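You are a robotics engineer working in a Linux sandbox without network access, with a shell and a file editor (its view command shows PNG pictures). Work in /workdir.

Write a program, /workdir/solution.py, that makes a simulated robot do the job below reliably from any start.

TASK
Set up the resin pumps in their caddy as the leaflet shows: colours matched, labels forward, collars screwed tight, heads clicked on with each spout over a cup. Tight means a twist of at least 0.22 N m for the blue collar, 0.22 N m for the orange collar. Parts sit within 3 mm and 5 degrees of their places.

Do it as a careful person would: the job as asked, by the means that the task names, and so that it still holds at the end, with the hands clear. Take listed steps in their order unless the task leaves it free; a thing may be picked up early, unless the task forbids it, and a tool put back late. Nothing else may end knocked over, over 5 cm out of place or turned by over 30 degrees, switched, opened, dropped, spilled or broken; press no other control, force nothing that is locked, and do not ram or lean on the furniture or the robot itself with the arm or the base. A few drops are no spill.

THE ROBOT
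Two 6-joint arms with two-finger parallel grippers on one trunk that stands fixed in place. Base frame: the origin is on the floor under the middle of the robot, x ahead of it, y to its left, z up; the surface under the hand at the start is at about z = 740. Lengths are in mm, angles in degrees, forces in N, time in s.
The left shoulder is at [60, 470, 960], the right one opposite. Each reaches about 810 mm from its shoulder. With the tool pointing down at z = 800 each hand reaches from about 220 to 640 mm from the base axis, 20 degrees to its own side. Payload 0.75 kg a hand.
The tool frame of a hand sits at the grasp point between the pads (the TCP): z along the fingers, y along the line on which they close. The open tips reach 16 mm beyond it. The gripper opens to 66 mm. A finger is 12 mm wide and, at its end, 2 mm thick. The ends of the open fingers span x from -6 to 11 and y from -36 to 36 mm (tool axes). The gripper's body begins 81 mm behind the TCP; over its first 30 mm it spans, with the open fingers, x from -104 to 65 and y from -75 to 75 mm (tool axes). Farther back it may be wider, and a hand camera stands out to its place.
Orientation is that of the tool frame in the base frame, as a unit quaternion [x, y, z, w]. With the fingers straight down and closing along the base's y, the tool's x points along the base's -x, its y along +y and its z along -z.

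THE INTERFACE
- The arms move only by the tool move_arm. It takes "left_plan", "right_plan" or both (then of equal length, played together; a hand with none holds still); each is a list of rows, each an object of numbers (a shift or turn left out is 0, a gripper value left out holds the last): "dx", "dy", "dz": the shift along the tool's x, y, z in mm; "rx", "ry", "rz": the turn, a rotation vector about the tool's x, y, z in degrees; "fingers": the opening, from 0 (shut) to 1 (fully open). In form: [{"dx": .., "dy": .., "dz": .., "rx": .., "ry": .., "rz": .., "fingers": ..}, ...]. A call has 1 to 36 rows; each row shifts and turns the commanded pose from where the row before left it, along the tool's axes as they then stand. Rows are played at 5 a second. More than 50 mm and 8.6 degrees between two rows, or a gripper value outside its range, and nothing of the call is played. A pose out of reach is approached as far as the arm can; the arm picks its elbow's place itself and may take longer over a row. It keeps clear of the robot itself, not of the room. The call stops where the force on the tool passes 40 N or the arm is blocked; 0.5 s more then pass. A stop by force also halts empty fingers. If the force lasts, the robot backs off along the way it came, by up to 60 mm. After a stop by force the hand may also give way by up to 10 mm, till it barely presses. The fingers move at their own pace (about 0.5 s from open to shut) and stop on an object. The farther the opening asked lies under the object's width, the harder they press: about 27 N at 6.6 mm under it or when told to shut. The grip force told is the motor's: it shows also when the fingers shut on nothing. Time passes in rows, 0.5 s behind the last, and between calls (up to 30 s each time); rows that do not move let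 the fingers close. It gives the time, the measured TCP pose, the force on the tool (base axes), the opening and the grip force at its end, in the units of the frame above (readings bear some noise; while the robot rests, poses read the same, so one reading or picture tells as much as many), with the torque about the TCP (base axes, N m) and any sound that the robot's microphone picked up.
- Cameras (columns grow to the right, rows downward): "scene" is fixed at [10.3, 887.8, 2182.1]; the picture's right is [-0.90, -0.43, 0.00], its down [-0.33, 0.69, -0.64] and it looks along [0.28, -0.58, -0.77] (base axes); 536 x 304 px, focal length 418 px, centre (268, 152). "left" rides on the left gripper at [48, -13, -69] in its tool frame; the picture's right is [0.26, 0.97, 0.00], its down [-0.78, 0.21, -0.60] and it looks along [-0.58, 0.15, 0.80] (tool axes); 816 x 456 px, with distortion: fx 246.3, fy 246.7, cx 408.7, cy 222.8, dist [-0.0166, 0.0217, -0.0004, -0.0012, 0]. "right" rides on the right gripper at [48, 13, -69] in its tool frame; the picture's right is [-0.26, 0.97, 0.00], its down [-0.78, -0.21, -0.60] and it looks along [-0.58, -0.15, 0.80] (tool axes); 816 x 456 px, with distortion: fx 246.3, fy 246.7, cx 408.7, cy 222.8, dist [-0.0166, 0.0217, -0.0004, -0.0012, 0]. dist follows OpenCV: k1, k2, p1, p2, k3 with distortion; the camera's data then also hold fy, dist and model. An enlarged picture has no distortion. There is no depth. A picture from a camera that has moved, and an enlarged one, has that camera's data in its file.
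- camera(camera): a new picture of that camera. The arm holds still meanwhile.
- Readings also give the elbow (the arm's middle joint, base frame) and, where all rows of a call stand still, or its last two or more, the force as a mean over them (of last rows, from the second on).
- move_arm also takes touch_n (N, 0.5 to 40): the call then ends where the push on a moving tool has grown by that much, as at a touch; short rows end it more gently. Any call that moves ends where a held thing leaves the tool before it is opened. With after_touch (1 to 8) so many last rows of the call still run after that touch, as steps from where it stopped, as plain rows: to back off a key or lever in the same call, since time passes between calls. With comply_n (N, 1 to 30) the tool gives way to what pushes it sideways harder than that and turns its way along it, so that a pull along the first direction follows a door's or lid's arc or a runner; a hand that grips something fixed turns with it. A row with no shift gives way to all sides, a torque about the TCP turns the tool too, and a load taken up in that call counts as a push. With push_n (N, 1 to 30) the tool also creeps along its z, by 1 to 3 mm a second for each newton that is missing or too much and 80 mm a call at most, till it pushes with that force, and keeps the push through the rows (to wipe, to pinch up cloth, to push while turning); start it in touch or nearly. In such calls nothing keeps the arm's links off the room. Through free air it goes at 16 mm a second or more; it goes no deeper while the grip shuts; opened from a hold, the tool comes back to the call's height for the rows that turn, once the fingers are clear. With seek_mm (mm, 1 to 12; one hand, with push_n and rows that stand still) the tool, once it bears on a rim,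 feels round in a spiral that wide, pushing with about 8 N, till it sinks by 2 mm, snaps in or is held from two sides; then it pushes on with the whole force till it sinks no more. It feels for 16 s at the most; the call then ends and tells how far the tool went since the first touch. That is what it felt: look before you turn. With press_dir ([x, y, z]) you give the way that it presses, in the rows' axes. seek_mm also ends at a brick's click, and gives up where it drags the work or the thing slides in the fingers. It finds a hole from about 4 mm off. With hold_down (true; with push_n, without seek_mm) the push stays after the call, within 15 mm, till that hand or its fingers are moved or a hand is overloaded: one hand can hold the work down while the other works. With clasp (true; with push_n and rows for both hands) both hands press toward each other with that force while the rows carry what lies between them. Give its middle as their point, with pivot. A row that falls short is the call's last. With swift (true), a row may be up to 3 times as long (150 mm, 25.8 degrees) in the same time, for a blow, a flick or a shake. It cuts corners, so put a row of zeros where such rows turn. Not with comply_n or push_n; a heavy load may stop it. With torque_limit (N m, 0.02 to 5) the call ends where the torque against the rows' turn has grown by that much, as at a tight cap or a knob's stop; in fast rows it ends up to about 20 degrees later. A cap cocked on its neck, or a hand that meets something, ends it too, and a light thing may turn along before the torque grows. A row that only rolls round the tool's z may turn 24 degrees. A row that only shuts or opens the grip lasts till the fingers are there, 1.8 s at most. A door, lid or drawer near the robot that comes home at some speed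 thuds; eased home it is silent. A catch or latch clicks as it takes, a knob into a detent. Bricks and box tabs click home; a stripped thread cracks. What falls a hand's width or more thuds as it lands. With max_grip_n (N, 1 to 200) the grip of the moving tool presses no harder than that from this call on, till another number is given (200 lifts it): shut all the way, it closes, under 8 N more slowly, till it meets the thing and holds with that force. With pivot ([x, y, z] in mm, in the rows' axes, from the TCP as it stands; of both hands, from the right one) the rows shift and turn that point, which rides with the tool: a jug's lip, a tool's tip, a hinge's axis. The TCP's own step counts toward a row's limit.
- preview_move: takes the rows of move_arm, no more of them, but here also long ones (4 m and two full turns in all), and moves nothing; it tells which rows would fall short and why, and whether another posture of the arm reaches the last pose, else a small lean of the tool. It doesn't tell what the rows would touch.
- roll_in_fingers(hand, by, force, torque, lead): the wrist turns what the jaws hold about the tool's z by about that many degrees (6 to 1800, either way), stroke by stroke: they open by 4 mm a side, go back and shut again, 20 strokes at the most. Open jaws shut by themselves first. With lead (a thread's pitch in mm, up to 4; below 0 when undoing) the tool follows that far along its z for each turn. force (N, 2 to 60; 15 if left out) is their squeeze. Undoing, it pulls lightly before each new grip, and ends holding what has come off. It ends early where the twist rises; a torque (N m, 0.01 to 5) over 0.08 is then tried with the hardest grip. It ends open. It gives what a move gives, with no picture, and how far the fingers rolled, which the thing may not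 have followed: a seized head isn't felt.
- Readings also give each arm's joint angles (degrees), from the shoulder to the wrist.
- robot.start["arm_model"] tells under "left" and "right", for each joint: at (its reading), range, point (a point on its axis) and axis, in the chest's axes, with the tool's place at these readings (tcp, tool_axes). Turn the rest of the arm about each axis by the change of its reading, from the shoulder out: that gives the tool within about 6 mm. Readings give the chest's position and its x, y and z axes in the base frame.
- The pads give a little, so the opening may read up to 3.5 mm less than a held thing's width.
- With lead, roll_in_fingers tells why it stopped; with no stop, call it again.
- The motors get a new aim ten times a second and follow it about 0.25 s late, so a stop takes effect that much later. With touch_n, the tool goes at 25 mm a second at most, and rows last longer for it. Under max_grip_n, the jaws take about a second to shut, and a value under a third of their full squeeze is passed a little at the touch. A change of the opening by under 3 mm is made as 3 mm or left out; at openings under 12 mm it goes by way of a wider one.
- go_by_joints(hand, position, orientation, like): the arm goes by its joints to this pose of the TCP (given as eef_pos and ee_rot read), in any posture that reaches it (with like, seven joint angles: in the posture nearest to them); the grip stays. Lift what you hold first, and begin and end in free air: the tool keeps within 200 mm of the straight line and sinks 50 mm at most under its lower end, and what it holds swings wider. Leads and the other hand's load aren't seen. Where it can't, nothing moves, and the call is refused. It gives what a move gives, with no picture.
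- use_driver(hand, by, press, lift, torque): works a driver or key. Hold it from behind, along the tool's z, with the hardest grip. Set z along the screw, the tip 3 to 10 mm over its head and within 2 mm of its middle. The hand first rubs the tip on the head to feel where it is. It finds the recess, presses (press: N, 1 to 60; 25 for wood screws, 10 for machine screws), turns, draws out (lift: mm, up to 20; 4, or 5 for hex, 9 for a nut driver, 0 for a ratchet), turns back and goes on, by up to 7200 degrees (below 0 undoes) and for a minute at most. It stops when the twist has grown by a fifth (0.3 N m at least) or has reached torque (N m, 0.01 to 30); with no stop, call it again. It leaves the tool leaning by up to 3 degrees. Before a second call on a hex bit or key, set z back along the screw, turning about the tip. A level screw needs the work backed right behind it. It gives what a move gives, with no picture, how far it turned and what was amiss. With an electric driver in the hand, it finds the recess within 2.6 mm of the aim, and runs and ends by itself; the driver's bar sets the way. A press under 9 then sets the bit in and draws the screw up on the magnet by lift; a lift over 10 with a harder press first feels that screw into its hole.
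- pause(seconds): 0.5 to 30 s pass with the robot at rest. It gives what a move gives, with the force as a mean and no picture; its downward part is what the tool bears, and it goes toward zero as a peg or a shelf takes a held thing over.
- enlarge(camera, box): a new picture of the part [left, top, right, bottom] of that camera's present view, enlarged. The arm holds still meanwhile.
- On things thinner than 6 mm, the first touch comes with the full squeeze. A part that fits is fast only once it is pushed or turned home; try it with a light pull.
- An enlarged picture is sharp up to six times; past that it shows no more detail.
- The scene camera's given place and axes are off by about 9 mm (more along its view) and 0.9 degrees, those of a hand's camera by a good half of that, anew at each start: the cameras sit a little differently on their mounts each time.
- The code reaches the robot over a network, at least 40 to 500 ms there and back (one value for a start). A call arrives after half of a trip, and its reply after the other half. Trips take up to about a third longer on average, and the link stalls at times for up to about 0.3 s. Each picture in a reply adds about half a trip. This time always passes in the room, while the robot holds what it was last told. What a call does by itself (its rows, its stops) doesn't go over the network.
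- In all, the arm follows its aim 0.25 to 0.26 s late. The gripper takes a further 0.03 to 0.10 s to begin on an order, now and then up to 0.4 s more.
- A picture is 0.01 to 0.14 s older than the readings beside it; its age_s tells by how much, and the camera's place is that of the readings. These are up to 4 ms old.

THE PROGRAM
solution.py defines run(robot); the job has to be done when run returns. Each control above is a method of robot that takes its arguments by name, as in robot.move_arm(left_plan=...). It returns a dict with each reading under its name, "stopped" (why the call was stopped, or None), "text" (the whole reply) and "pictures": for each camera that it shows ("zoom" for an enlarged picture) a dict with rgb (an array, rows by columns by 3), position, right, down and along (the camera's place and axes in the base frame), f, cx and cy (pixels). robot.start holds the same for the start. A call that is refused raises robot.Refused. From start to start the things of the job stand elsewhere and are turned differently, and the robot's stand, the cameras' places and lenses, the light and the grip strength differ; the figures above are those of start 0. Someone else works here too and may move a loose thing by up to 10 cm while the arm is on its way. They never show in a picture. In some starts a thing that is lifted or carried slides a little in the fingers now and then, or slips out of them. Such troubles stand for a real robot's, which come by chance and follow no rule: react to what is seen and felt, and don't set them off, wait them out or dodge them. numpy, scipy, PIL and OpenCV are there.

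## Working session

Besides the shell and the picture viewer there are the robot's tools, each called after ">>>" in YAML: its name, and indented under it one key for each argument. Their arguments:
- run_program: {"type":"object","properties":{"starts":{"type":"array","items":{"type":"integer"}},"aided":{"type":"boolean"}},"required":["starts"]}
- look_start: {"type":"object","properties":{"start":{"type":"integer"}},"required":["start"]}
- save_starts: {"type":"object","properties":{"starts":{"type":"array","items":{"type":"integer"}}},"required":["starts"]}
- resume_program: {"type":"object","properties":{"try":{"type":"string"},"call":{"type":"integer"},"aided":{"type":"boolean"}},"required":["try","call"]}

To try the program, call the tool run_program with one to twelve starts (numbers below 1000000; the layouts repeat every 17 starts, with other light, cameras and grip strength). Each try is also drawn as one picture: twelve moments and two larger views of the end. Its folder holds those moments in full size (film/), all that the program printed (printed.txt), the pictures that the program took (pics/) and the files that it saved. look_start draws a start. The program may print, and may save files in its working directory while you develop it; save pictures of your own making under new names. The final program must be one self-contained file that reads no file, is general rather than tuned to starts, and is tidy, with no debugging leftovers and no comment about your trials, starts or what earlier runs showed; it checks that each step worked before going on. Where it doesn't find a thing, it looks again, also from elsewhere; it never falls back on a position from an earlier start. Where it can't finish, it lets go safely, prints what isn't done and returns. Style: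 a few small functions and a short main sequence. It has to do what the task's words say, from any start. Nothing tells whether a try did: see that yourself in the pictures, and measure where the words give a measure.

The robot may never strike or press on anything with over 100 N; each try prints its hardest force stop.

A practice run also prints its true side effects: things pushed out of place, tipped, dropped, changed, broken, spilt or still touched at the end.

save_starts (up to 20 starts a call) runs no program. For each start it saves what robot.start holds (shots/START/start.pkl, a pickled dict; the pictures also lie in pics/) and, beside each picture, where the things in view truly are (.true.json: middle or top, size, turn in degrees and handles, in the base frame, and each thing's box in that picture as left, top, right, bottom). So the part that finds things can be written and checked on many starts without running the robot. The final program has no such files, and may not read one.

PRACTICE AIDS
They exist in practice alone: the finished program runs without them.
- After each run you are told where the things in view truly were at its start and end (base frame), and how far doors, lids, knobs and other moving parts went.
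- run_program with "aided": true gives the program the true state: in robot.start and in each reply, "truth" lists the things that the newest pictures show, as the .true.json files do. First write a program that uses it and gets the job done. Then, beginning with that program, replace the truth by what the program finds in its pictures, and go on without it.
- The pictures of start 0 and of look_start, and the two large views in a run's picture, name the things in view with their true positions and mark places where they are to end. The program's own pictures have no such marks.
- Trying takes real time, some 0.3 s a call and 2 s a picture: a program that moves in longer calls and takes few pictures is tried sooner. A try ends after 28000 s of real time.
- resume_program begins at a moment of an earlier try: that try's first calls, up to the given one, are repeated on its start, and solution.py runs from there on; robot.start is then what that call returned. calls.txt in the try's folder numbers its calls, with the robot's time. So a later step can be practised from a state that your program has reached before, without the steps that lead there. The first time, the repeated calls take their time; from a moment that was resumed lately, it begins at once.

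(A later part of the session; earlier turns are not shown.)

View /workdir/v/m0.png

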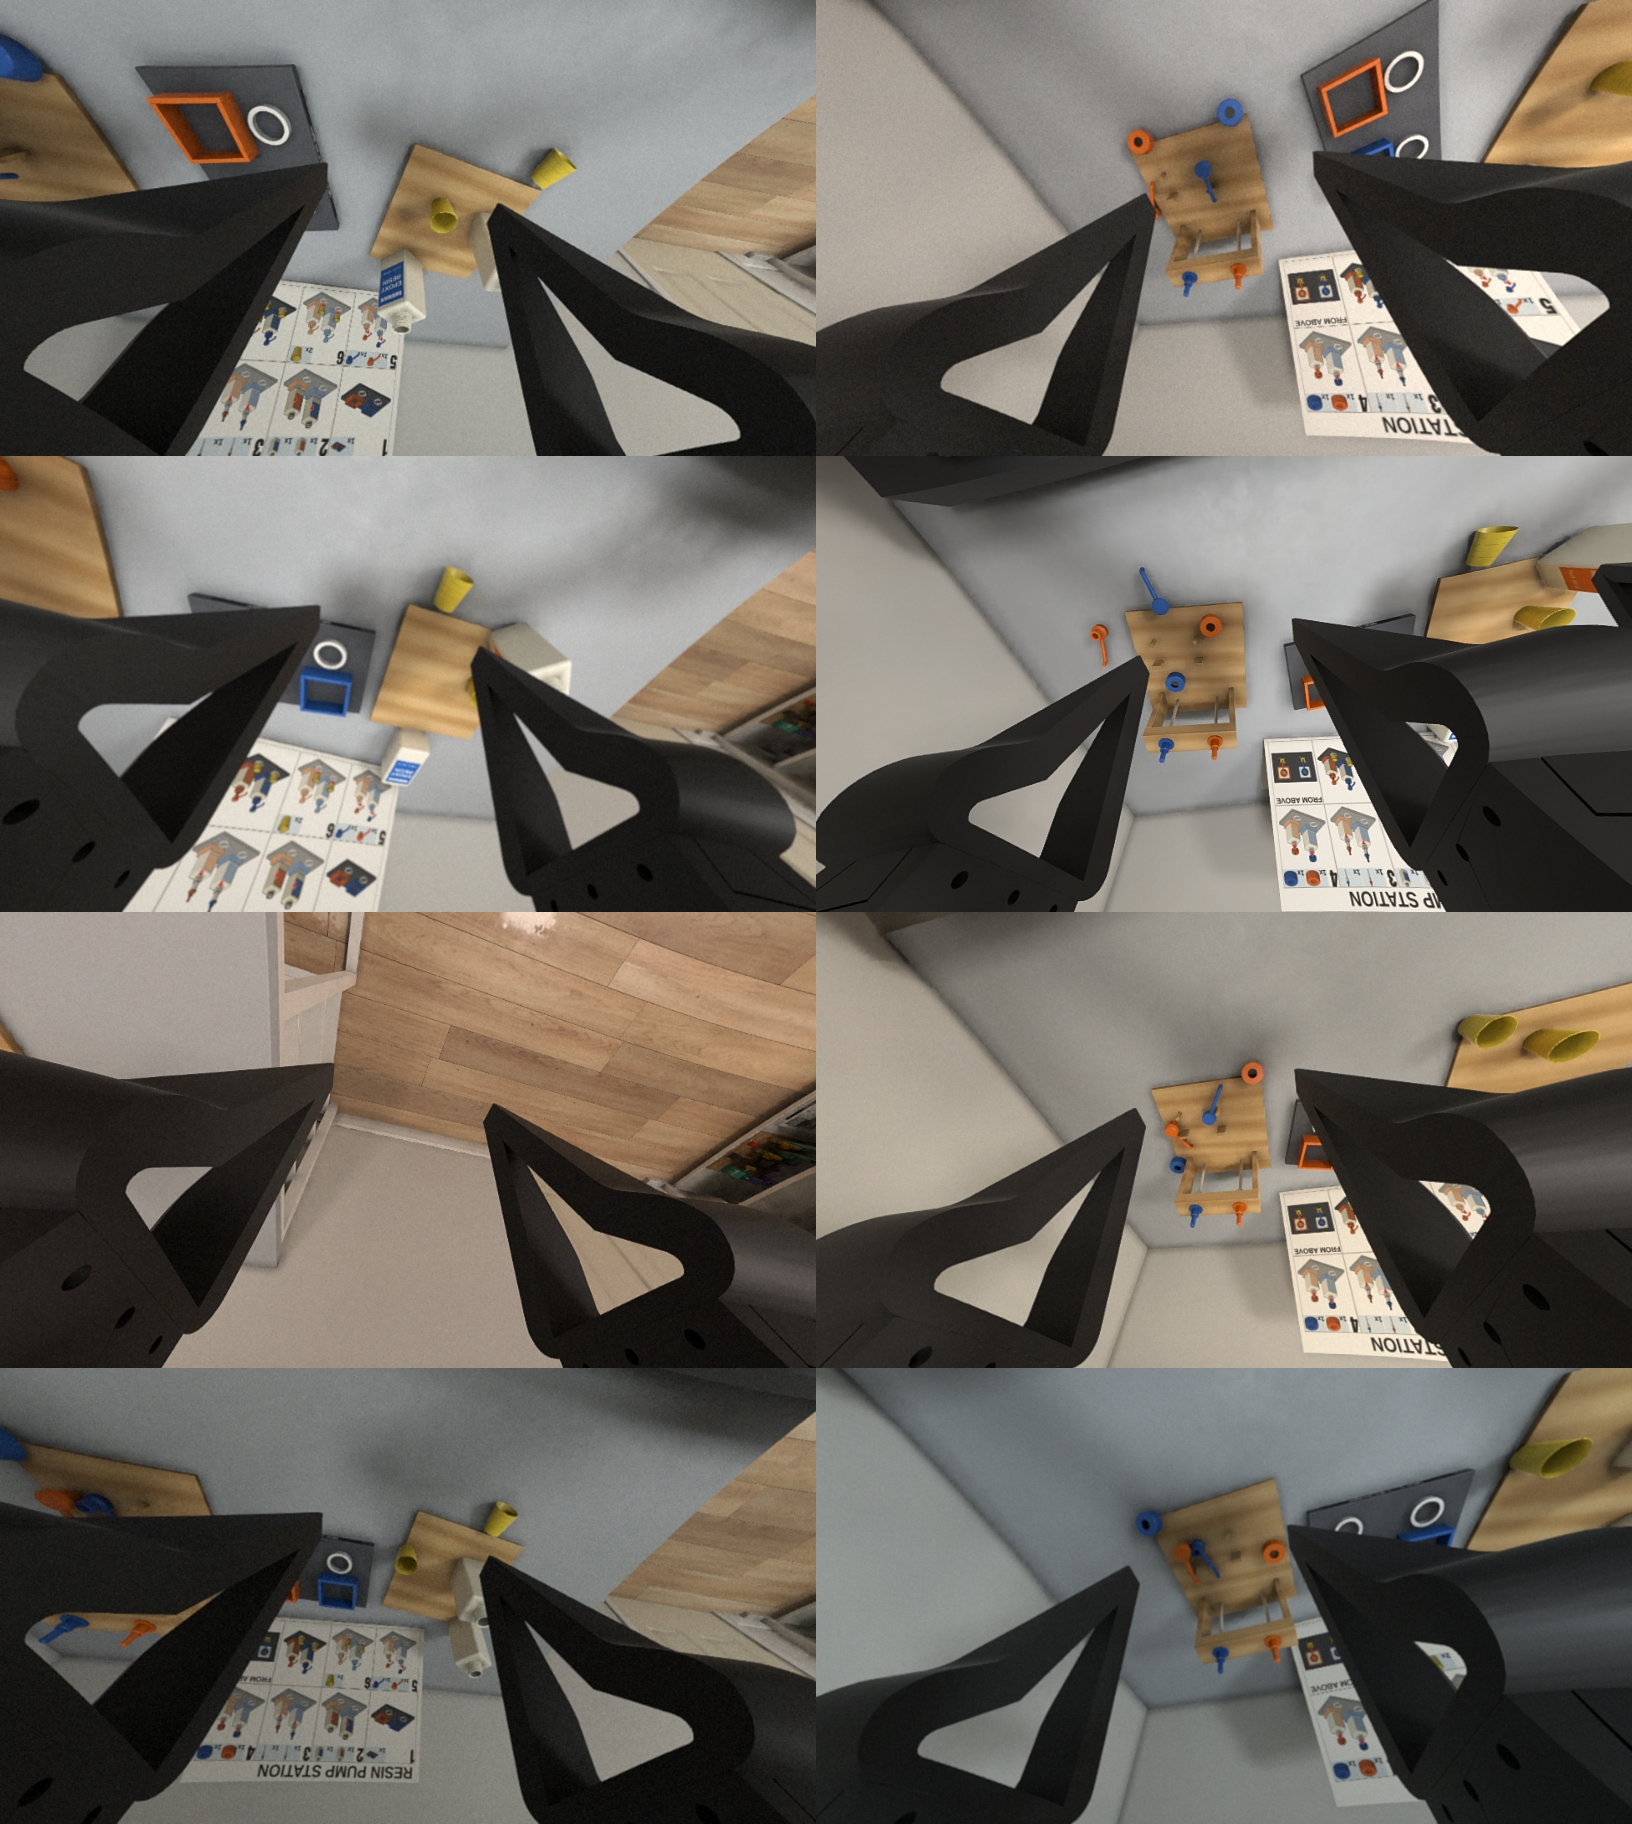

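View /workdir/v/sc.png

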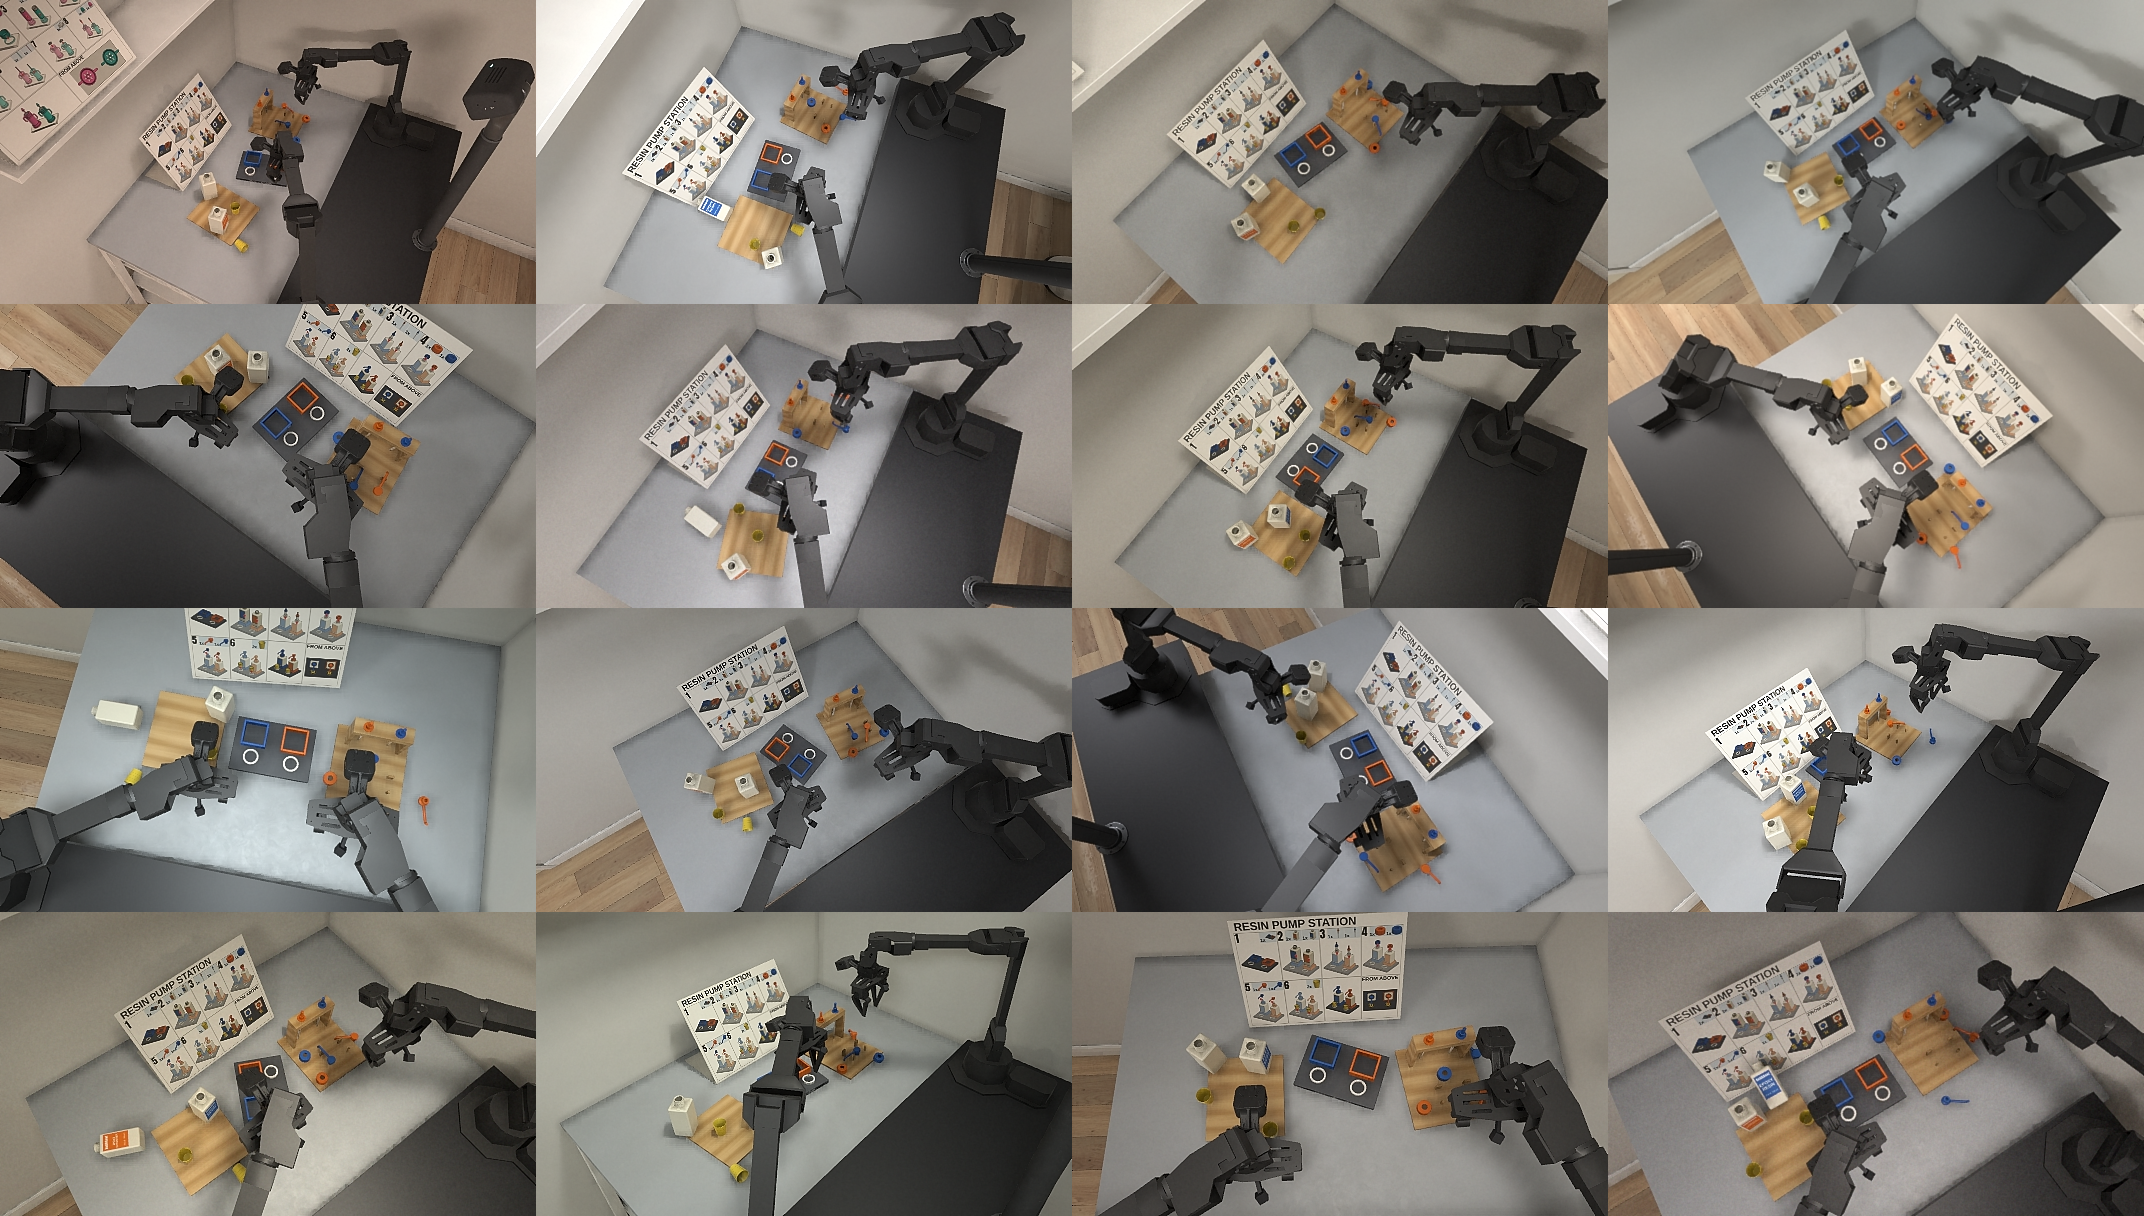

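View /workdir/runs/002_start1/pics/000_scene.png

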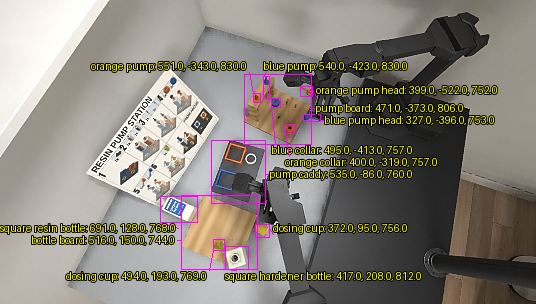

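```bash
cd /workdir; python3 -c "
import pickle,numpy as np
np.set_printoptions(precision=2,suppress=True,linewidth=200)
for s in range(17):
    d=pickle.load(open(f'shots/{s}/start.pkl','rb'))
    P=d.get('pictures',d)
    print(s,d['left_eef_pos'],d['right_eef_pos'],d['chest position'],d['arm_model']['left']['point'][1],d['arm_model']['right']['point'][1])
    for c in ['scene','left','right']:
        p=P[c]; print('    ',c,p['position'],p['along'],p['f'],p['cx'],p['cy'],p.get('dist'),p['rgb'].shape)
print(d.keys())
"
```

```text
0 [345.7, 66.6, 984.4] [387.0, -275.8, 1063.2] [0.0, 0.1, 960.1] [60.0, 470.0, 0.0] [60.0, -470.0, 0.0]
     scene [  10.3  887.8 2182.1] [ 0.28 -0.58 -0.77] 417.6 268.0 152.0 None (304, 536, 3)
     left [ 298.9   53.1 1053.9] [ 0.56  0.16 -0.81] 246.3 408.7 222.8 [-0.02  0.02 -0.   -0.    0.  ] (456, 816, 3)
     right [ 340.4 -261.8 1132.8] [ 0.56 -0.16 -0.81] 246.3 408.7 222.8 [-0.02  0.02 -0.   -0.    0.  ] (456, 816, 3)
1 [351.9, 5.7, 983.6] [314.5, -276.0, 1077.3] [0.1, -0.0, 959.9] [60.0, 470.0, 0.0] [60.0, -470.0, 0.0]
     scene [ 339.7  117.7 1768.5] [ 0.1  -0.28 -0.95] 269.4 268.0 152.0 None (304, 536, 3)
     left [ 305.1   -7.8 1053. ] [ 0.57  0.16 -0.81] 246.3 408.7 222.8 [-0.02  0.02 -0.   -0.    0.  ] (456, 816, 3)
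     right [ 267.9 -262.2 1146.6] [ 0.57 -0.16 -0.81] 246.3 408.7 222.8 [-0.02  0.02 -0.   -0.    0.  ] (456, 816, 3)
2 [373.7, 648.7, 973.8] [341.0, -241.8, 1070.2] [-0.0, 0.1, 960.0] [60.0, 470.0, 0.0] [60.0, -470.0, 0.0]
     scene [ 267.3  200.7 1956.4] [ 0.22 -0.29 -0.93] 358.6 268.0 152.0 None (304, 536, 3)
     left [ 327.8  636.7 1044.2] [ 0.56  0.14 -0.82] 246.3 408.7 222.8 [-0.02  0.02 -0.   -0.    0.  ] (456, 816, 3)
     right [ 294.2 -228.9 1139.5] [ 0.57 -0.16 -0.81] 246.3 408.7 222.8 [-0.02  0.02 -0.   -0.    0.  ] (456, 816, 3)
3 [287.5, 33.2, 1053.9] [363.6, -324.6, 1042.9] [-0.1, -0.0, 960.0] [60.0, 470.0, 0.0] [60.0, -470.0, 0.0]
     scene [ 199.6   76.7 1744. ] [ 0.26 -0.19 -0.95] 257.1 268.0 152.0 None (304, 536, 3)
     left [ 240.3   19.7 1123.3] [ 0.57  0.17 -0.8 ] 246.3 408.7 222.8 [-0.02  0.02 -0.   -0.    0.  ] (456, 816, 3)
     right [ 317.2 -311.2 1112.8] [ 0.56 -0.16 -0.81] 246.3 408.7 222.8 [-0.02  0.02 -0.   -0.    0.  ] (456, 816, 3)
4 [345.4, 74.3, 985.0] [362.0, -208.1, 1055.4] [-0.1, 0.2, 959.9] [60.0, 470.0, 0.0] [60.0, -470.0, 0.0]
     scene [ 277.4 -155.6 1773.4] [ 0.15  0.11 -0.98] 348.0 268.0 152.0 None (304, 536, 3)
     left [ 298.3   60.3 1054.2] [ 0.57  0.17 -0.81] 246.3 408.7 222.8 [-0.02  0.02 -0.   -0.    0.  ] (456, 816, 3)
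     right [ 314.8 -194.6 1125.2] [ 0.56 -0.16 -0.81] 246.3 408.7 222.8 [-0.02  0.02 -0.   -0.    0.  ] (456, 816, 3)
5 [350.1, 47.4, 1026.9] [344.8, -237.8, 1083.8] [-0.0, -0.2, 959.9] [60.0, 470.0, 0.0] [60.0, -470.0, 0.0]
     scene [ 271.5  187.3 1762.1] [ 0.17 -0.34 -0.92] 280.1 268.0 152.0 None (304, 536, 3)
     left [ 303.1   33.8 1096.4] [ 0.57  0.17 -0.81] 246.3 408.7 222.8 [-0.02  0.02 -0.   -0.    0.  ] (456, 816, 3)
     right [ 298.2 -223.8 1153.4] [ 0.57 -0.16 -0.81] 246.3 408.7 222.8 [-0.02  0.02 -0.   -0.    0.  ] (456, 816, 3)
6 [344.4, 80.0, 1024.8] [411.3, -320.6, 1035.5] [0.1, -0.0, 960.1] [60.0, 470.0, 0.0] [60.0, -470.0, 0.0]
     scene [ 278.6  187.7 1735.5] [ 0.21 -0.36 -0.91] 291.7 268.0 152.0 None (304, 536, 3)
     left [ 297.3   66.8 1094.4] [ 0.57  0.17 -0.81] 246.3 408.7 222.8 [-0.02  0.02 -0.   -0.    0.  ] (456, 816, 3)
     right [ 365.6 -307.6 1105.5] [ 0.56 -0.16 -0.81] 246.3 408.7 222.8 [-0.02  0.02 -0.   -0.    0.  ] (456, 816, 3)
7 [352.2, 21.6, 984.2] [321.3, -268.1, 1092.0] [0.1, 0.0, 960.0] [60.0, 470.0, 0.0] [60.0, -470.0, 0.0]
     scene [ 282.3 -294.2 1814.2] [ 0.14  0.19 -0.97] 314.0 268.0 152.0 None (304, 536, 3)
     left [ 305.4    8.1 1053.7] [ 0.57  0.17 -0.81] 246.3 408.7 222.8 [-0.02  0.02 -0.   -0.    0.  ] (456, 816, 3)
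     right [ 275.  -254.4 1161.6] [ 0.56 -0.16 -0.81] 246.3 408.7 222.8 [-0.02  0.02 -0.   -0.    0.  ] (456, 816, 3)
8 [351.0, 27.9, 984.4] [326.3, -261.7, 1077.0] [-0.1, 0.1, 959.9] [60.0, 470.0, 0.0] [60.0, -470.0, 0.0]
     scene [ 264.9 -125.5 1872.8] [ 0.21  0.04 -0.98] 417.6 268.0 152.0 None (304, 536, 3)
     left [ 304.4   14.1 1053.7] [ 0.57  0.17 -0.81] 246.3 408.7 222.8 [-0.02  0.02 -0.   -0.    0.  ] (456, 816, 3)
     right [ 279.  -248.7 1146.4] [ 0.57 -0.16 -0.81] 246.3 408.7 222.8 [-0.02  0.02 -0.   -0.    0.  ] (456, 816, 3)
9 [343.7, 78.2, 984.9] [301.1, -185.9, 1098.3] [0.1, -0.0, 960.0] [60.0, 470.0, 0.0] [60.0, -470.0, 0.0]
     scene [ 253.1  120.1 1755.2] [ 0.27 -0.17 -0.95] 277.5 268.0 152.0 None (304, 536, 3)
     left [ 296.8   65.1 1054.6] [ 0.56  0.16 -0.81] 246.3 408.7 222.8 [-0.02  0.02 -0.   -0.    0.  ] (456, 816, 3)
     right [ 254.4 -171.9 1167.9] [ 0.57 -0.16 -0.81] 246.3 408.7 222.8 [-0.02  0.02 -0.   -0.    0.  ] (456, 816, 3)
10 [344.1, 80.7, 985.5] [394.1, -305.9, 1046.4] [0.0, -0.1, 959.8] [60.0, 470.0, 0.0] [60.0, -470.0, 0.0]
     scene [ 277.5 -421.8 1798.1] [ 0.17  0.33 -0.93] 337.6 268.0 152.0 None (304, 536, 3)
     left [ 296.7   67.1 1054.8] [ 0.57  0.16 -0.81] 246.3 408.7 222.8 [-0.02  0.02 -0.   -0.    0.  ] (456, 816, 3)
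     right [ 347.8 -292.1 1116.1] [ 0.56 -0.16 -0.81] 246.3 408.7 222.8 [-0.02  0.02 -0.   -0.    0.  ] (456, 816, 3)
11 [349.8, 45.0, 984.6] [325.6, -262.6, 1104.0] [0.1, -0.2, 960.0] [60.0, 470.0, 0.0] [60.0, -470.0, 0.0]
     scene [  46.6  297.8 1638. ] [ 0.38 -0.46 -0.8 ] 283.6 268.0 152.0 None (304, 536, 3)
     left [ 303.1   31.3 1053.8] [ 0.57  0.17 -0.81] 246.3 408.7 222.8 [-0.02  0.02 -0.   -0.    0.  ] (456, 816, 3)
     right [ 279.2 -249.3 1173.6] [ 0.57 -0.16 -0.81] 246.3 408.7 222.8 [-0.02  0.02 -0.   -0.    0.  ] (456, 816, 3)
12 [346.1, 70.4, 1027.0] [346.7, -233.4, 1070.9] [-0.1, -0.0, 960.1] [60.0, 470.0, 0.0] [60.0, -470.0, 0.0]
     scene [ 203.1  210.9 1784.7] [ 0.36 -0.26 -0.9 ] 370.2 268.0 152.0 None (304, 536, 3)
     left [ 299.1   56.8 1096.6] [ 0.57  0.17 -0.81] 246.3 408.7 222.8 [-0.02  0.02 -0.   -0.    0.  ] (456, 816, 3)
     right [ 300.  -219.1 1140.9] [ 0.56 -0.16 -0.81] 246.3 408.7 222.8 [-0.02  0.02 -0.   -0.    0.  ] (456, 816, 3)
13 [351.3, 29.5, 983.6] [379.1, -275.6, 1032.5] [-0.2, 0.1, 959.9] [60.0, 470.0, 0.0] [60.0, -470.0, 0.0]
     scene [-218.3  636.5 1696.1] [ 0.54 -0.56 -0.63] 417.6 268.0 152.0 None (304, 536, 3)
     left [ 304.4   15.5 1053. ] [ 0.57  0.17 -0.81] 246.3 408.7 222.8 [-0.02  0.02 -0.   -0.    0.  ] (456, 816, 3)
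     right [ 332.  -262.4 1102.1] [ 0.56 -0.16 -0.81] 246.3 408.7 222.8 [-0.02  0.02 -0.   -0.    0.  ] (456, 816, 3)
14 [284.5, 50.4, 1058.6] [361.1, -332.9, 1087.4] [-0.1, 0.0, 960.0] [60.0, 470.0, 0.0] [60.0, -470.0, 0.0]
     scene [ 206.8  -87.2 1794.3] [ 0.34 -0.01 -0.94] 417.6 268.0 152.0 None (304, 536, 3)
     left [ 237.9   36.3 1128. ] [ 0.57  0.16 -0.81] 246.3 408.7 222.8 [-0.02  0.02 -0.   -0.    0.  ] (456, 816, 3)
     right [ 314.2 -320.3 1157. ] [ 0.56 -0.16 -0.81] 246.3 408.7 222.8 [-0.02  0.02 -0.   -0.    0.  ] (456, 816, 3)
15 [352.4, 14.3, 983.5] [378.6, -365.9, 1086.0] [0.0, 0.0, 959.9] [60.0, 470.0, 0.0] [60.0, -470.0, 0.0]
     scene [ 266.6    3.4 1780.5] [ 0.28 -0.18 -0.94] 378.9 268.0 152.0 None (304, 536, 3)
     left [ 305.7    0.1 1053.1] [ 0.57  0.17 -0.81] 246.3 408.7 222.8 [-0.02  0.02 -0.   -0.    0.  ] (456, 816, 3)
     right [ 331.9 -353.5 1155.6] [ 0.56 -0.16 -0.81] 246.3 408.7 222.8 [-0.02  0.02 -0.   -0.    0.  ] (456, 816, 3)
16 [286.7, 36.5, 1067.2] [329.5, -257.8, 1071.6] [0.1, 0.0, 960.0] [60.0, 470.0, 0.0] [60.0, -470.0, 0.0]
     scene [ 264.7  539.4 1509.7] [ 0.29 -0.69 -0.66] 323.4 268.0 152.0 None (304, 536, 3)
     left [ 239.5   22.9 1135.8] [ 0.57  0.17 -0.81] 246.3 408.7 222.8 [-0.02  0.02 -0.   -0.    0.  ] (456, 816, 3)
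     right [ 283.3 -244.7 1140.9] [ 0.56 -0.16 -0.81] 246.3 408.7 222.8 [-0.02  0.02 -0.   -0.    0.  ] (456, 816, 3)
dict_keys(['stopped', 'text', 'time', 'left_eef_pos', 'left_ee_rot', 'left_force', 'left_ft_torque', 'left_gripper_width', 'left_finger_force', 'left_joint angles', 'left_elbow', 'right_eef_pos', 'right_ee_rot', 'right_force', 'right_ft_torque', 'right_gripper_width', 'right_finger_force', 'right_joint angles', 'right_elbow', 'chest position', 'chest axes', 'pictures', 'arm_model'])
```

```bash
cd /workdir; cat > solution.py <<'E'
import numpy as np
def run(robot):
    for box in ([150,0,340,125],[155,15,245,70],[240,15,330,70],[155,60,245,115],[240,60,330,115],[60,100,200,200],[180,110,300,200],[310,90,440,200]):
        r=robot.enlarge(camera='scene',box=box)
        z=r['pictures']['zoom']
        print(r['text'],{k:(v.shape if k=='rgb' else v) for k,v in z.items()}, r.keys())
    r=robot.camera(camera='left')
    print(r['text'], r.keys())
    r=robot.move_arm(left_plan=[{'dz':-10}])
    print(r['text'], r.keys(), r['pictures'].keys())
    print(robot.start['truth'])
    print([a for a in dir(robot) if not a.startswith('_')])
E
```

```text
(no output)
```

>>> run_program:
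  starts: [14]
  aided: true

```text
start 14: the program ran to its end; ended at 2 s after 10 calls; force stops 0; side effects: none; picture: runs/003_start14/film.png
truly, at the start (base frame, mm): pump caddy middle [564.0, -98.0, 760.0], turned -110.0 degrees; square resin bottle middle [593.0, 119.0, 812.0], turned -13.0 degrees; blue pump middle [605.0, -387.0, 830.0], turned -81.0 degrees; dosing cup middle [407.0, 82.0, 769.0], turned -62.0 degrees; square hardener bottle middle [604.0, 245.0, 812.0], turned 53.0 degrees; orange pump middle [593.0, -308.0, 830.0], turned -81.0 degrees; dosing cup middle [499.0, 251.0, 769.0], turned 75.0 degrees; blue collar middle [544.0, -366.0, 757.0], turned 169.0 degrees; blue pump head middle [619.0, -442.0, 753.0], turned 125.0 degrees; orange collar middle [456.0, -304.0, 757.0], turned -81.0 degrees; orange pump head middle [463.0, -448.0, 758.0], turned -112.0 degrees; pump board middle [525.0, -359.0, 806.0], turned -81.0 degrees; bottle board middle [505.0, 155.0, 744.0], turned -88.0 degrees
truly, at the end (base frame, mm): pump caddy middle [564.0, -98.0, 760.0], turned -110.0 degrees; square resin bottle middle [593.0, 119.0, 812.0], turned -13.0 degrees; blue pump middle [605.0, -387.0, 830.0], turned -81.0 degrees; dosing cup middle [407.0, 82.0, 769.0], turned -62.0 degrees; square hardener bottle middle [604.0, 245.0, 812.0], turned 53.0 degrees; orange pump middle [593.0, -308.0, 830.0], turned -81.0 degrees; dosing cup middle [499.0, 251.0, 769.0], turned 75.0 degrees; blue collar middle [544.0, -366.0, 757.0], turned 169.0 degrees; blue pump head middle [619.0, -442.0, 753.0], turned 125.0 degrees; orange collar middle [456.0, -304.0, 757.0], turned -81.0 degrees; orange pump head middle [463.0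, -448.0, 758.0], turned -112.0 degrees; pump board middle [525.0, -359.0, 806.0], turned -81.0 degrees; bottle board middle [505.0, 155.0, 744.0], turned -88.0 degrees
 joints allow a turn about the tool's z of: [230.0, -110.0]
chest position: [-0.1, 0.0, 960.0]
chest axes: [[1.0, 0.0, 0.0], [0.0, 1.0, 0.0], [0.0, 0.0, 1.0]] dict_keys(['stopped', 'text', 'time', 'left_eef_pos', 'left_ee_rot', 'left_force', 'left_ft_torque', 'left_gripper_width', 'left_finger_force', 'left_joint angles', 'left_elbow', 'right_eef_pos', 'right_ee_rot', 'right_force', 'right_ft_torque', 'right_gripper_width', 'right_finger_force', 'right_joint angles', 'right_elbow', "left joints allow a turn about the tool's z of", 'chest position', 'chest axes', 'truth', 'pictures']) dict_keys([])
[{'name': 'pump caddy', 'centre': [564.0, -98.0, 760.0], 'size': [220.0, 150.0, 40.0], 'yaw': -110.0, 'tilt': 0, 'foot_top_z': [740.0, 780.0]}, {'name': 'square resin bottle', 'centre': [593.0, 119.0, 812.0], 'size': [56.0, 56.0, 128.0], 'yaw': -13.0, 'tilt': 0, 'foot_top_z': [748.0, 876.0]}, {'name': 'blue pump', 'centre': [605.0, -387.0, 830.0], 'size': [26.0, 26.0, 156.0], 'yaw': -81.0, 'tilt': 0, 'foot_top_z': [752.0, 908.0]}, {'name': 'dosing cup', 'centre': [407.0, 82.0, 769.0], 'size': [38.0, 38.0, 42.0], 'yaw': -62.0, 'tilt': 0, 'foot_top_z': [748.0, 790.0]}, {'name': 'square hardener bottle', 'centre': [604.0, 245.0, 812.0], 'size': [56.0, 56.0, 128.0], 'yaw': 53.0, 'tilt': 0, 'foot_top_z': [748.0, 876.0]}, {'name': 'orange pump', 'centre': [593.0, -308.0, 830.0], 'size': [26.0, 26.0, 156.0], 'yaw': -81.0, 'tilt': 0, 'foot_top_z': [752.0, 908.0]}, {'name': 'dosing cup', 'centre': [499.0, 251.0, 769.0], 'size': [38.0, 38.0, 42.0], 'yaw': 75.0, 'tilt': 0, 'foot_top_z': [748.0, 790.0]}, {'name': 'blue collar',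 'centre': [544.0, -366.0, 757.0], 'size': [36.0, 36.0, 18.0], 'yaw': 169.0, 'tilt': 0, 'foot_top_z': [748.0, 765.0]}, {'name': 'blue pump head', 'centre': [619.0, -442.0, 753.0], 'size': [26.0, 78.0, 25.0], 'yaw': 125.0, 'tilt': 0, 'foot_top_z': [740.0, 766.0]}, {'name': 'orange collar', 'centre': [456.0, -304.0, 757.0], 'size': [36.0, 36.0, 18.0], 'yaw': -81.0, 'tilt': 0, 'foot_top_z': [748.0, 765.0]}, {'name': 'orange pump head', 'centre': [463.0, -448.0, 758.0], 'size': [26.0, 78.0, 25.0], 'yaw': -112.0, 'tilt': 9, 'foot_top_z': [739.0, 777.0]}, {'name': 'pump board', 'centre': [525.0, -359.0, 806.0], 'size': [200.0, 220.0, 132.0], 'yaw': -81.0, 'tilt': 0, 'foot_top_z': [740.0, 872.0]}, {'name': 'bottle board', 'centre': [505.0, 155.0, 744.0], 'size': [200.0, 220.0, 8.0], 'yaw': -88.0, 'tilt': 0, 'foot_top_z': [740.0, 748.0]}]
['Refused', 'start']
```

```bash
cd /workdir; ls runs/003_start14 runs/003_start14/*/; cat runs/003_start14/calls.txt; head -c 5000 runs/003_start14/printed.txt; tail -c 5000 runs/003_start14/printed.txt | head -c 2500
```

```text
runs/003_start14:
calls.txt
film
film.png
pics
printed.txt
solution.py

runs/003_start14/film/:
00_0s.png
01_0s.png
02_0s.png
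03_0s.png
04_0s.png
05_0s.png
06_2s.png
07_2s.png
08_2s.png
09_2s.png
10_2s.png
11_2s.png

runs/003_start14/pics/:
000_left.json
000_left.png
000_right.json
000_right.png
000_scene.json
000_scene.png
001_zoom.json
001_zoom.png
002_zoom.json
002_zoom.png
003_zoom.json
003_zoom.png
004_zoom.json
004_zoom.png
005_zoom.json
005_zoom.png
006_zoom.json
006_zoom.png
007_zoom.json
007_zoom.png
008_zoom.json
008_zoom.png
009_left.json
009_left.png
1 0.1 s enlarge
2 0.2 s enlarge
3 0.3 s enlarge
4 0.4 s enlarge
5 0.5 s enlarge
6 0.6 s enlarge
7 0.7 s enlarge
8 0.8 s enlarge
9 0.9 s camera
10 1.8 s move_arm
2.43 times; it has an f, cx and cy of its own {'position': array([ 206.8,  -87.2, 1794.3]), 'right': array([-0.0193, -0.9998,  0.    ]), 'down': array([-0.9416,  0.0181, -0.3363]), 'along': array([ 0.3362, -0.0065, -0.9418]), 'f': 1015.6, 'cx': 323.9, 'cy': 369.7, 'age_s': 0.017, 'rgb': (304, 536, 3)} dict_keys(['stopped', 'text', '2.43 times; it has an f, cx and cy of its own', 'truth', 'pictures'])
5.53 times; it has an f, cx and cy of its own {'position': array([ 206.8,  -87.2, 1794.3]), 'right': array([-0.0193, -0.9998,  0.    ]), 'down': array([-0.9416,  0.0181, -0.3363]), 'along': array([ 0.3362, -0.0065, -0.9418]), 'f': 2308.3, 'cx': 643.9, 'cy': 757.2, 'age_s': 0.027, 'rgb': (304, 536, 3)} dict_keys(['stopped', 'text', '5.53 times; it has an f, cx and cy of its own', 'truth', 'pictures'])
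5.53 times; it has an f, cx and cy of its own {'position': array([ 206.8,  -87.2, 1794.3]), 'right': array([-0.0193, -0.9998,  0.    ]), 'down': array([-0.9416,  0.0181, -0.3363]), 'along': array([ 0.3362, -0.0065, -0.9418]), 'f': 2308.3, 'cx': 174.0, 'cy': 757.2, 'age_s': 0.027, 'rgb': (304, 536, 3)} dict_keys(['stopped', 'text', '5.53 times; it has an f, cx and cy of its own', 'truth', 'pictures'])
5.53 times; it has an f, cx and cy of its own {'position': array([ 206.8,  -87.2, 1794.3]), 'right': array([-0.0193, -0.9998,  0.    ]), 'down': array([-0.9416,  0.0181, -0.3363]), 'along': array([ 0.3362, -0.0065, -0.9418]), 'f': 2308.3, 'cx': 643.9, 'cy': 508.5, 'age_s': 0.037, 'rgb': (304, 536, 3)} dict_keys(['stopped', 'text', '5.53 times; it has an f, cx and cy of its own', 'truth', 'pictures'])
5.53 times; it has an f, cx and cy of its own {'position': array([ 206.8,  -87.2, 1794.3]), 'right': array([-0.0193, -0.9998,  0.    ]), 'down': array([-0.9416,  0.0181, -0.3363]), 'along': array([ 0.3362, -0.0065, -0.9418]), 'f': 2308.3, 'cx': 174.0, 'cy': 508.5, 'age_s': 0.046, 'rgb': (304, 536, 3)} dict_keys(['stopped', 'text', '5.53 times; it has an f, cx and cy of its own', 'truth', 'pictures'])
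3.04 times; it has an f, cx and cy of its own {'position': array([ 206.8,  -87.2, 1794.3]), 'right': array([-0.0193, -0.9998,  0.    ]), 'down': array([-0.9416,  0.0181, -0.3363]), 'along': array([ 0.3362, -0.0065, -0.9418]), 'f': 1269.6, 'cx': 687.5, 'cy': 158.1, 'age_s': 0.023, 'rgb': (304, 536, 3)} dict_keys(['stopped', 'text', '3.04 times; it has an f, cx and cy of its own', 'truth', 'pictures'])
3.38 times; it has an f, cx and cy of its own {'position': array([ 206.8,  -87.2, 1794.3]), 'right': array([-0.0193, -0.9998,  0.    ]), 'down': array([-0.9416,  0.0181, -0.3363]), 'along': array([ 0.3362, -0.0065, -0.9418]), 'f': 1410.6, 'cx': 362.6, 'cy': 141.9, 'age_s': 0.022, 'rgb': (304, 536, 3)} dict_keys(['stopped', 'text', '3.38 times; it has an f, cx and cy of its own', 'truth', 'pictures'])
2.76 times; it has an f, cx and cy of its own {'position': array([ 206.8,  -87.2, 1794.3]), 'right': array([-0.0193, -0.9998,  0.    ]), 'down': array([-0.9416,  0.0181, -0.3363]), 'along': array([ 0.3362, -0.0065, -0.9418]), 'f': 1154.1, 'cx': -27.7, 'cy': 171.3, 'age_s': 0.032, 'rgb': (304, 536, 3)} dict_keys(['stopped', 'text', '2.76 times; it has an f, cx and cy of its own', 'truth', 'pictures'])
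taken dict_keys(['stopped', 'text', 'taken', 'truth', 'pictures'])
time: 1.8
left_eef_pos: [284.3, 52.1, 1069.5]
left_ee_rot: [0.003, 1.0, 0.009, -0.004]
left_force: [-6.0, 10.3, -5.2]
left_ft_torque: [-0.13, 0.0, 0.01]
left_gripper_width: 66.0
left_finger_force: 0.1
left_joint angles: [61.8, 26.1, 0.0, 51.2, 0.0, 103.8, 61.4]
left_elbow: [148.1, 306.9, 1203.1]
right_eef_pos: [361.1, -332.9, 1087.4]
right_ee_rot: [-0.002, 1.0, -0.004, -0.008]
right_force: [2.0, 0.4, 0.5]
right_ft_torque: [-0.07, 0.08, -0.01]
right_gripper_width: 66.0
right_finger_force: 0.1
right_joint angles: [24.5, -4.6, 0.0, 90.1, 0.0, 95.5, 24.3]
right_elbow: [92.1, -455.0, 1263.9]
left joints allow a turn about the tool's z of: [230.0, -110.0]
chest position: [-0.1, 0.0, 960.0]
chest axes: [[1.0, 0.0, 0.0], [0.0, 1.0, 0.0], [0.0, 0.0, 1.0]] dict_keys(['stopped', 'text', 'time', 'left_eef_pos', 'left_ee_rot', 'left_force', 'left_ft_torque', 'left_gripper_width', 'left_finger_force', 'left_joint angles', 'left_elbow', 'right_eef_pos', 'right_ee_rot', 'right_force', 'right_ft_torque', 'right_gripper_width', 'right_finger_force', 'right_joint angles', 'right_elbow', "left joints allow a turn about the tool's z of", 'chest position', 'chest axes', 'truth', 'pictures']) dict_keys([])
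[{'name': 'pump caddy', 'centre': [564.0, -98.0, 760.0], 'size': [220.0, 150.0, 40.0], 'yaw': -110.0, 'tilt': 0, 'foot_top_z': [740.0, 780.0]}, {'name': 'square resin bottle', 'centre': [593.0, 119.0, 812.0], 'size': [56.0, 56.0, 128.0], 'yaw': -13.0, 'tilt': 0, 'foot_top_z': [748.0, 876.0]}, {'name': 'blue pump', 'centre': [605.0, -387.0, 830.0], 'size': [26.0, 26.0, 156.0], 'yaw': -81.0, 'tilt': 0, 'foot_top_z': [752.0, 908.0]}, {'name': 'dosing cup', 'centre': [407.0, 82.0, 769.0], 'size': ng': array([ 0.3362, -0.0065, -0.9418]), 'f': 2308.3, 'cx': 643.9, 'cy': 508.5, 'age_s': 0.037, 'rgb': (304, 536, 3)} dict_keys(['stopped', 'text', '5.53 times; it has an f, cx and cy of its own', 'truth', 'pictures'])
5.53 times; it has an f, cx and cy of its own {'position': array([ 206.8,  -87.2, 1794.3]), 'right': array([-0.0193, -0.9998,  0.    ]), 'down': array([-0.9416,  0.0181, -0.3363]), 'along': array([ 0.3362, -0.0065, -0.9418]), 'f': 2308.3, 'cx': 174.0, 'cy': 508.5, 'age_s': 0.046, 'rgb': (304, 536, 3)} dict_keys(['stopped', 'text', '5.53 times; it has an f, cx and cy of its own', 'truth', 'pictures'])
3.04 times; it has an f, cx and cy of its own {'position': array([ 206.8,  -87.2, 1794.3]), 'right': array([-0.0193, -0.9998,  0.    ]), 'down': array([-0.9416,  0.0181, -0.3363]), 'along': array([ 0.3362, -0.0065, -0.9418]), 'f': 1269.6, 'cx': 687.5, 'cy': 158.1, 'age_s': 0.023, 'rgb': (304, 536, 3)} dict_keys(['stopped', 'text', '3.04 times; it has an f, cx and cy of its own', 'truth', 'pictures'])
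3.38 times; it has an f, cx and cy of its own {'position': array([ 206.8,  -87.2, 1794.3]), 'right': array([-0.0193, -0.9998,  0.    ]), 'down': array([-0.9416,  0.0181, -0.3363]), 'along': array([ 0.3362, -0.0065, -0.9418]), 'f': 1410.6, 'cx': 362.6, 'cy': 141.9, 'age_s': 0.022, 'rgb': (304, 536, 3)} dict_keys(['stopped', 'text', '3.38 times; it has an f, cx and cy of its own', 'truth', 'pictures'])
2.76 times; it has an f, cx and cy of its own {'position': array([ 206.8,  -87.2, 1794.3]), 'right': array([-0.0193, -0.9998,  0.    ]), 'down': array([-0.9416,  0.0181, -0.3363]), 'along': array([ 0.3362, -0.0065, -0.9418]), 'f': 1154.1, 'cx': -27.7, 'cy': 171.3, 'age_s': 0.032, 'rgb': (304, 536, 3)} dict_keys(['stopped', 'text', '2.76 times; it has an f, cx and cy of its own', 'truth', 'pictures'])
taken dict_keys(['stopped', 'text', 'taken', 'truth', 'pictures'])
time: 1.8
left_eef_pos: [284.3, 52.1, 1069.5]
left_ee_rot: [0.003, 1.0, 0.009, -0.004]
left_force: [-6.0, 10.3, -5.2]
left_ft_torque: [-0.13, 0.0, 0.01]
left_gripper_width: 66.0
left_finger_force: 0.1
left_joint angles: [61.8, 26.1, 0.0, 51.2, 0.0, 103.8, 61.4]
left_elbow: [148.1, 306.9, 1203.1]
right_eef_pos: [361.1, -332.9, 1087.4]
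right_ee_rot: [-0.002, 1.0, -0.004, -0.008]
right_force: [2.0, 0.4, 0.5]
right_ft_torque: [-0.07, 0.08, -0.01]
right_gripper_width: 66.0
right_finger_force: 0.1
right_joint angles: [24.5, -4.6, 0.0, 90.1, 0.0, 95.5, 24.3]
right_elbow: [92.1, -455.0, 1263.9]
left
```

View /workdir/runs/003_start14/film.png

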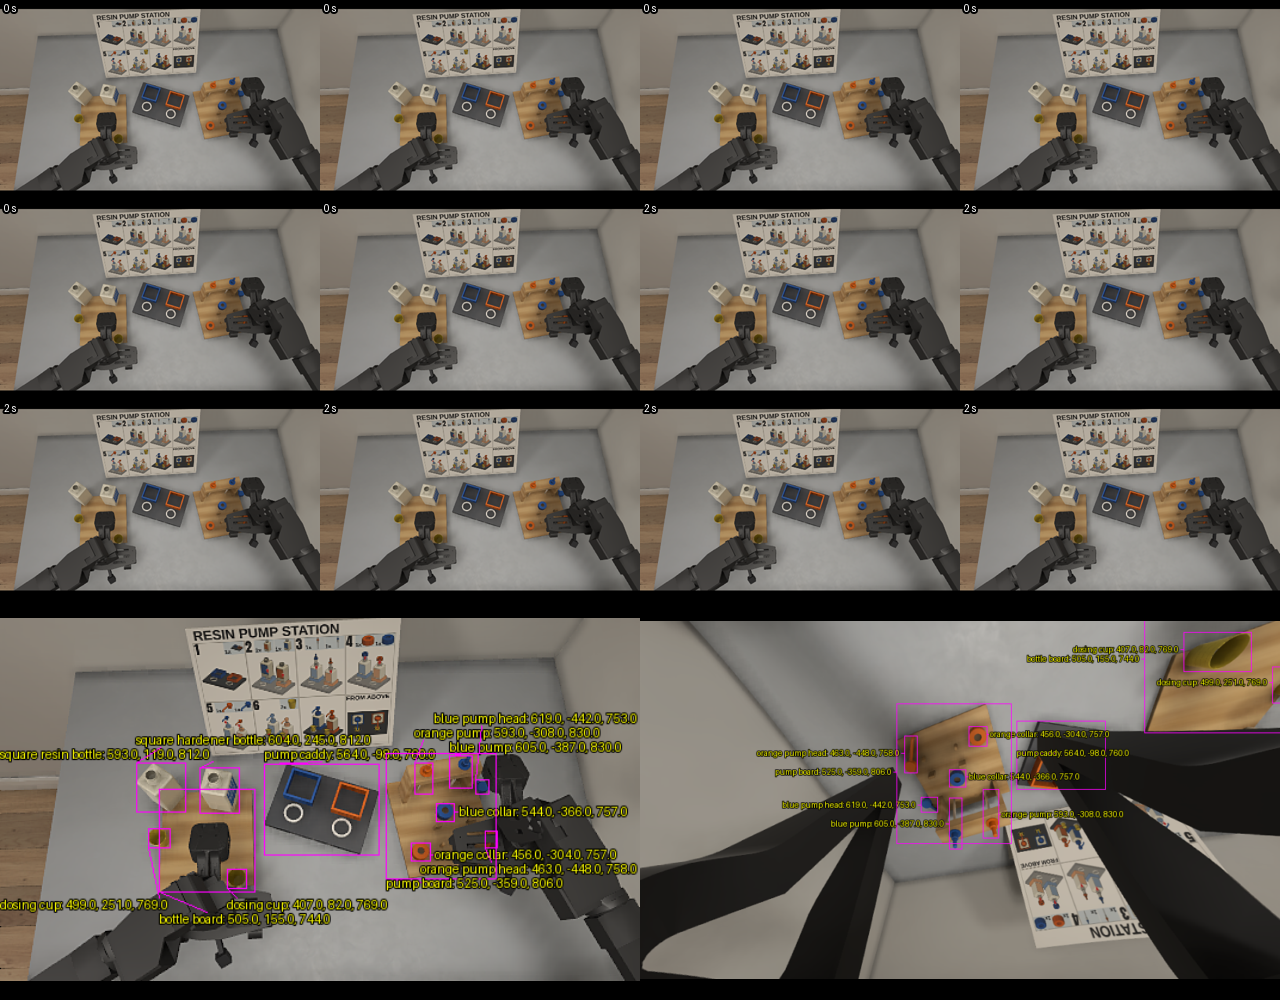

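```bash
cd /workdir; python3 -c "
import cv2,numpy as np
I=[cv2.imread(f'runs/003_start14/pics/{i:03d}_zoom.png') for i in range(1,9)]
a=np.vstack([np.hstack(I[1:3]),np.hstack(I[3:5])])
cv2.imwrite('v/a.png',cv2.resize(a,None,fx=1.6,fy=1.6,interpolation=cv2.INTER_CUBIC))
a=np.vstack([np.hstack([I[0],I[5]]),np.hstack(I[6:8])])
cv2.imwrite('v/b.png',cv2.resize(a,None,fx=1.6,fy=1.6,interpolation=cv2.INTER_CUBIC))
"
```

```text
(no output)
```

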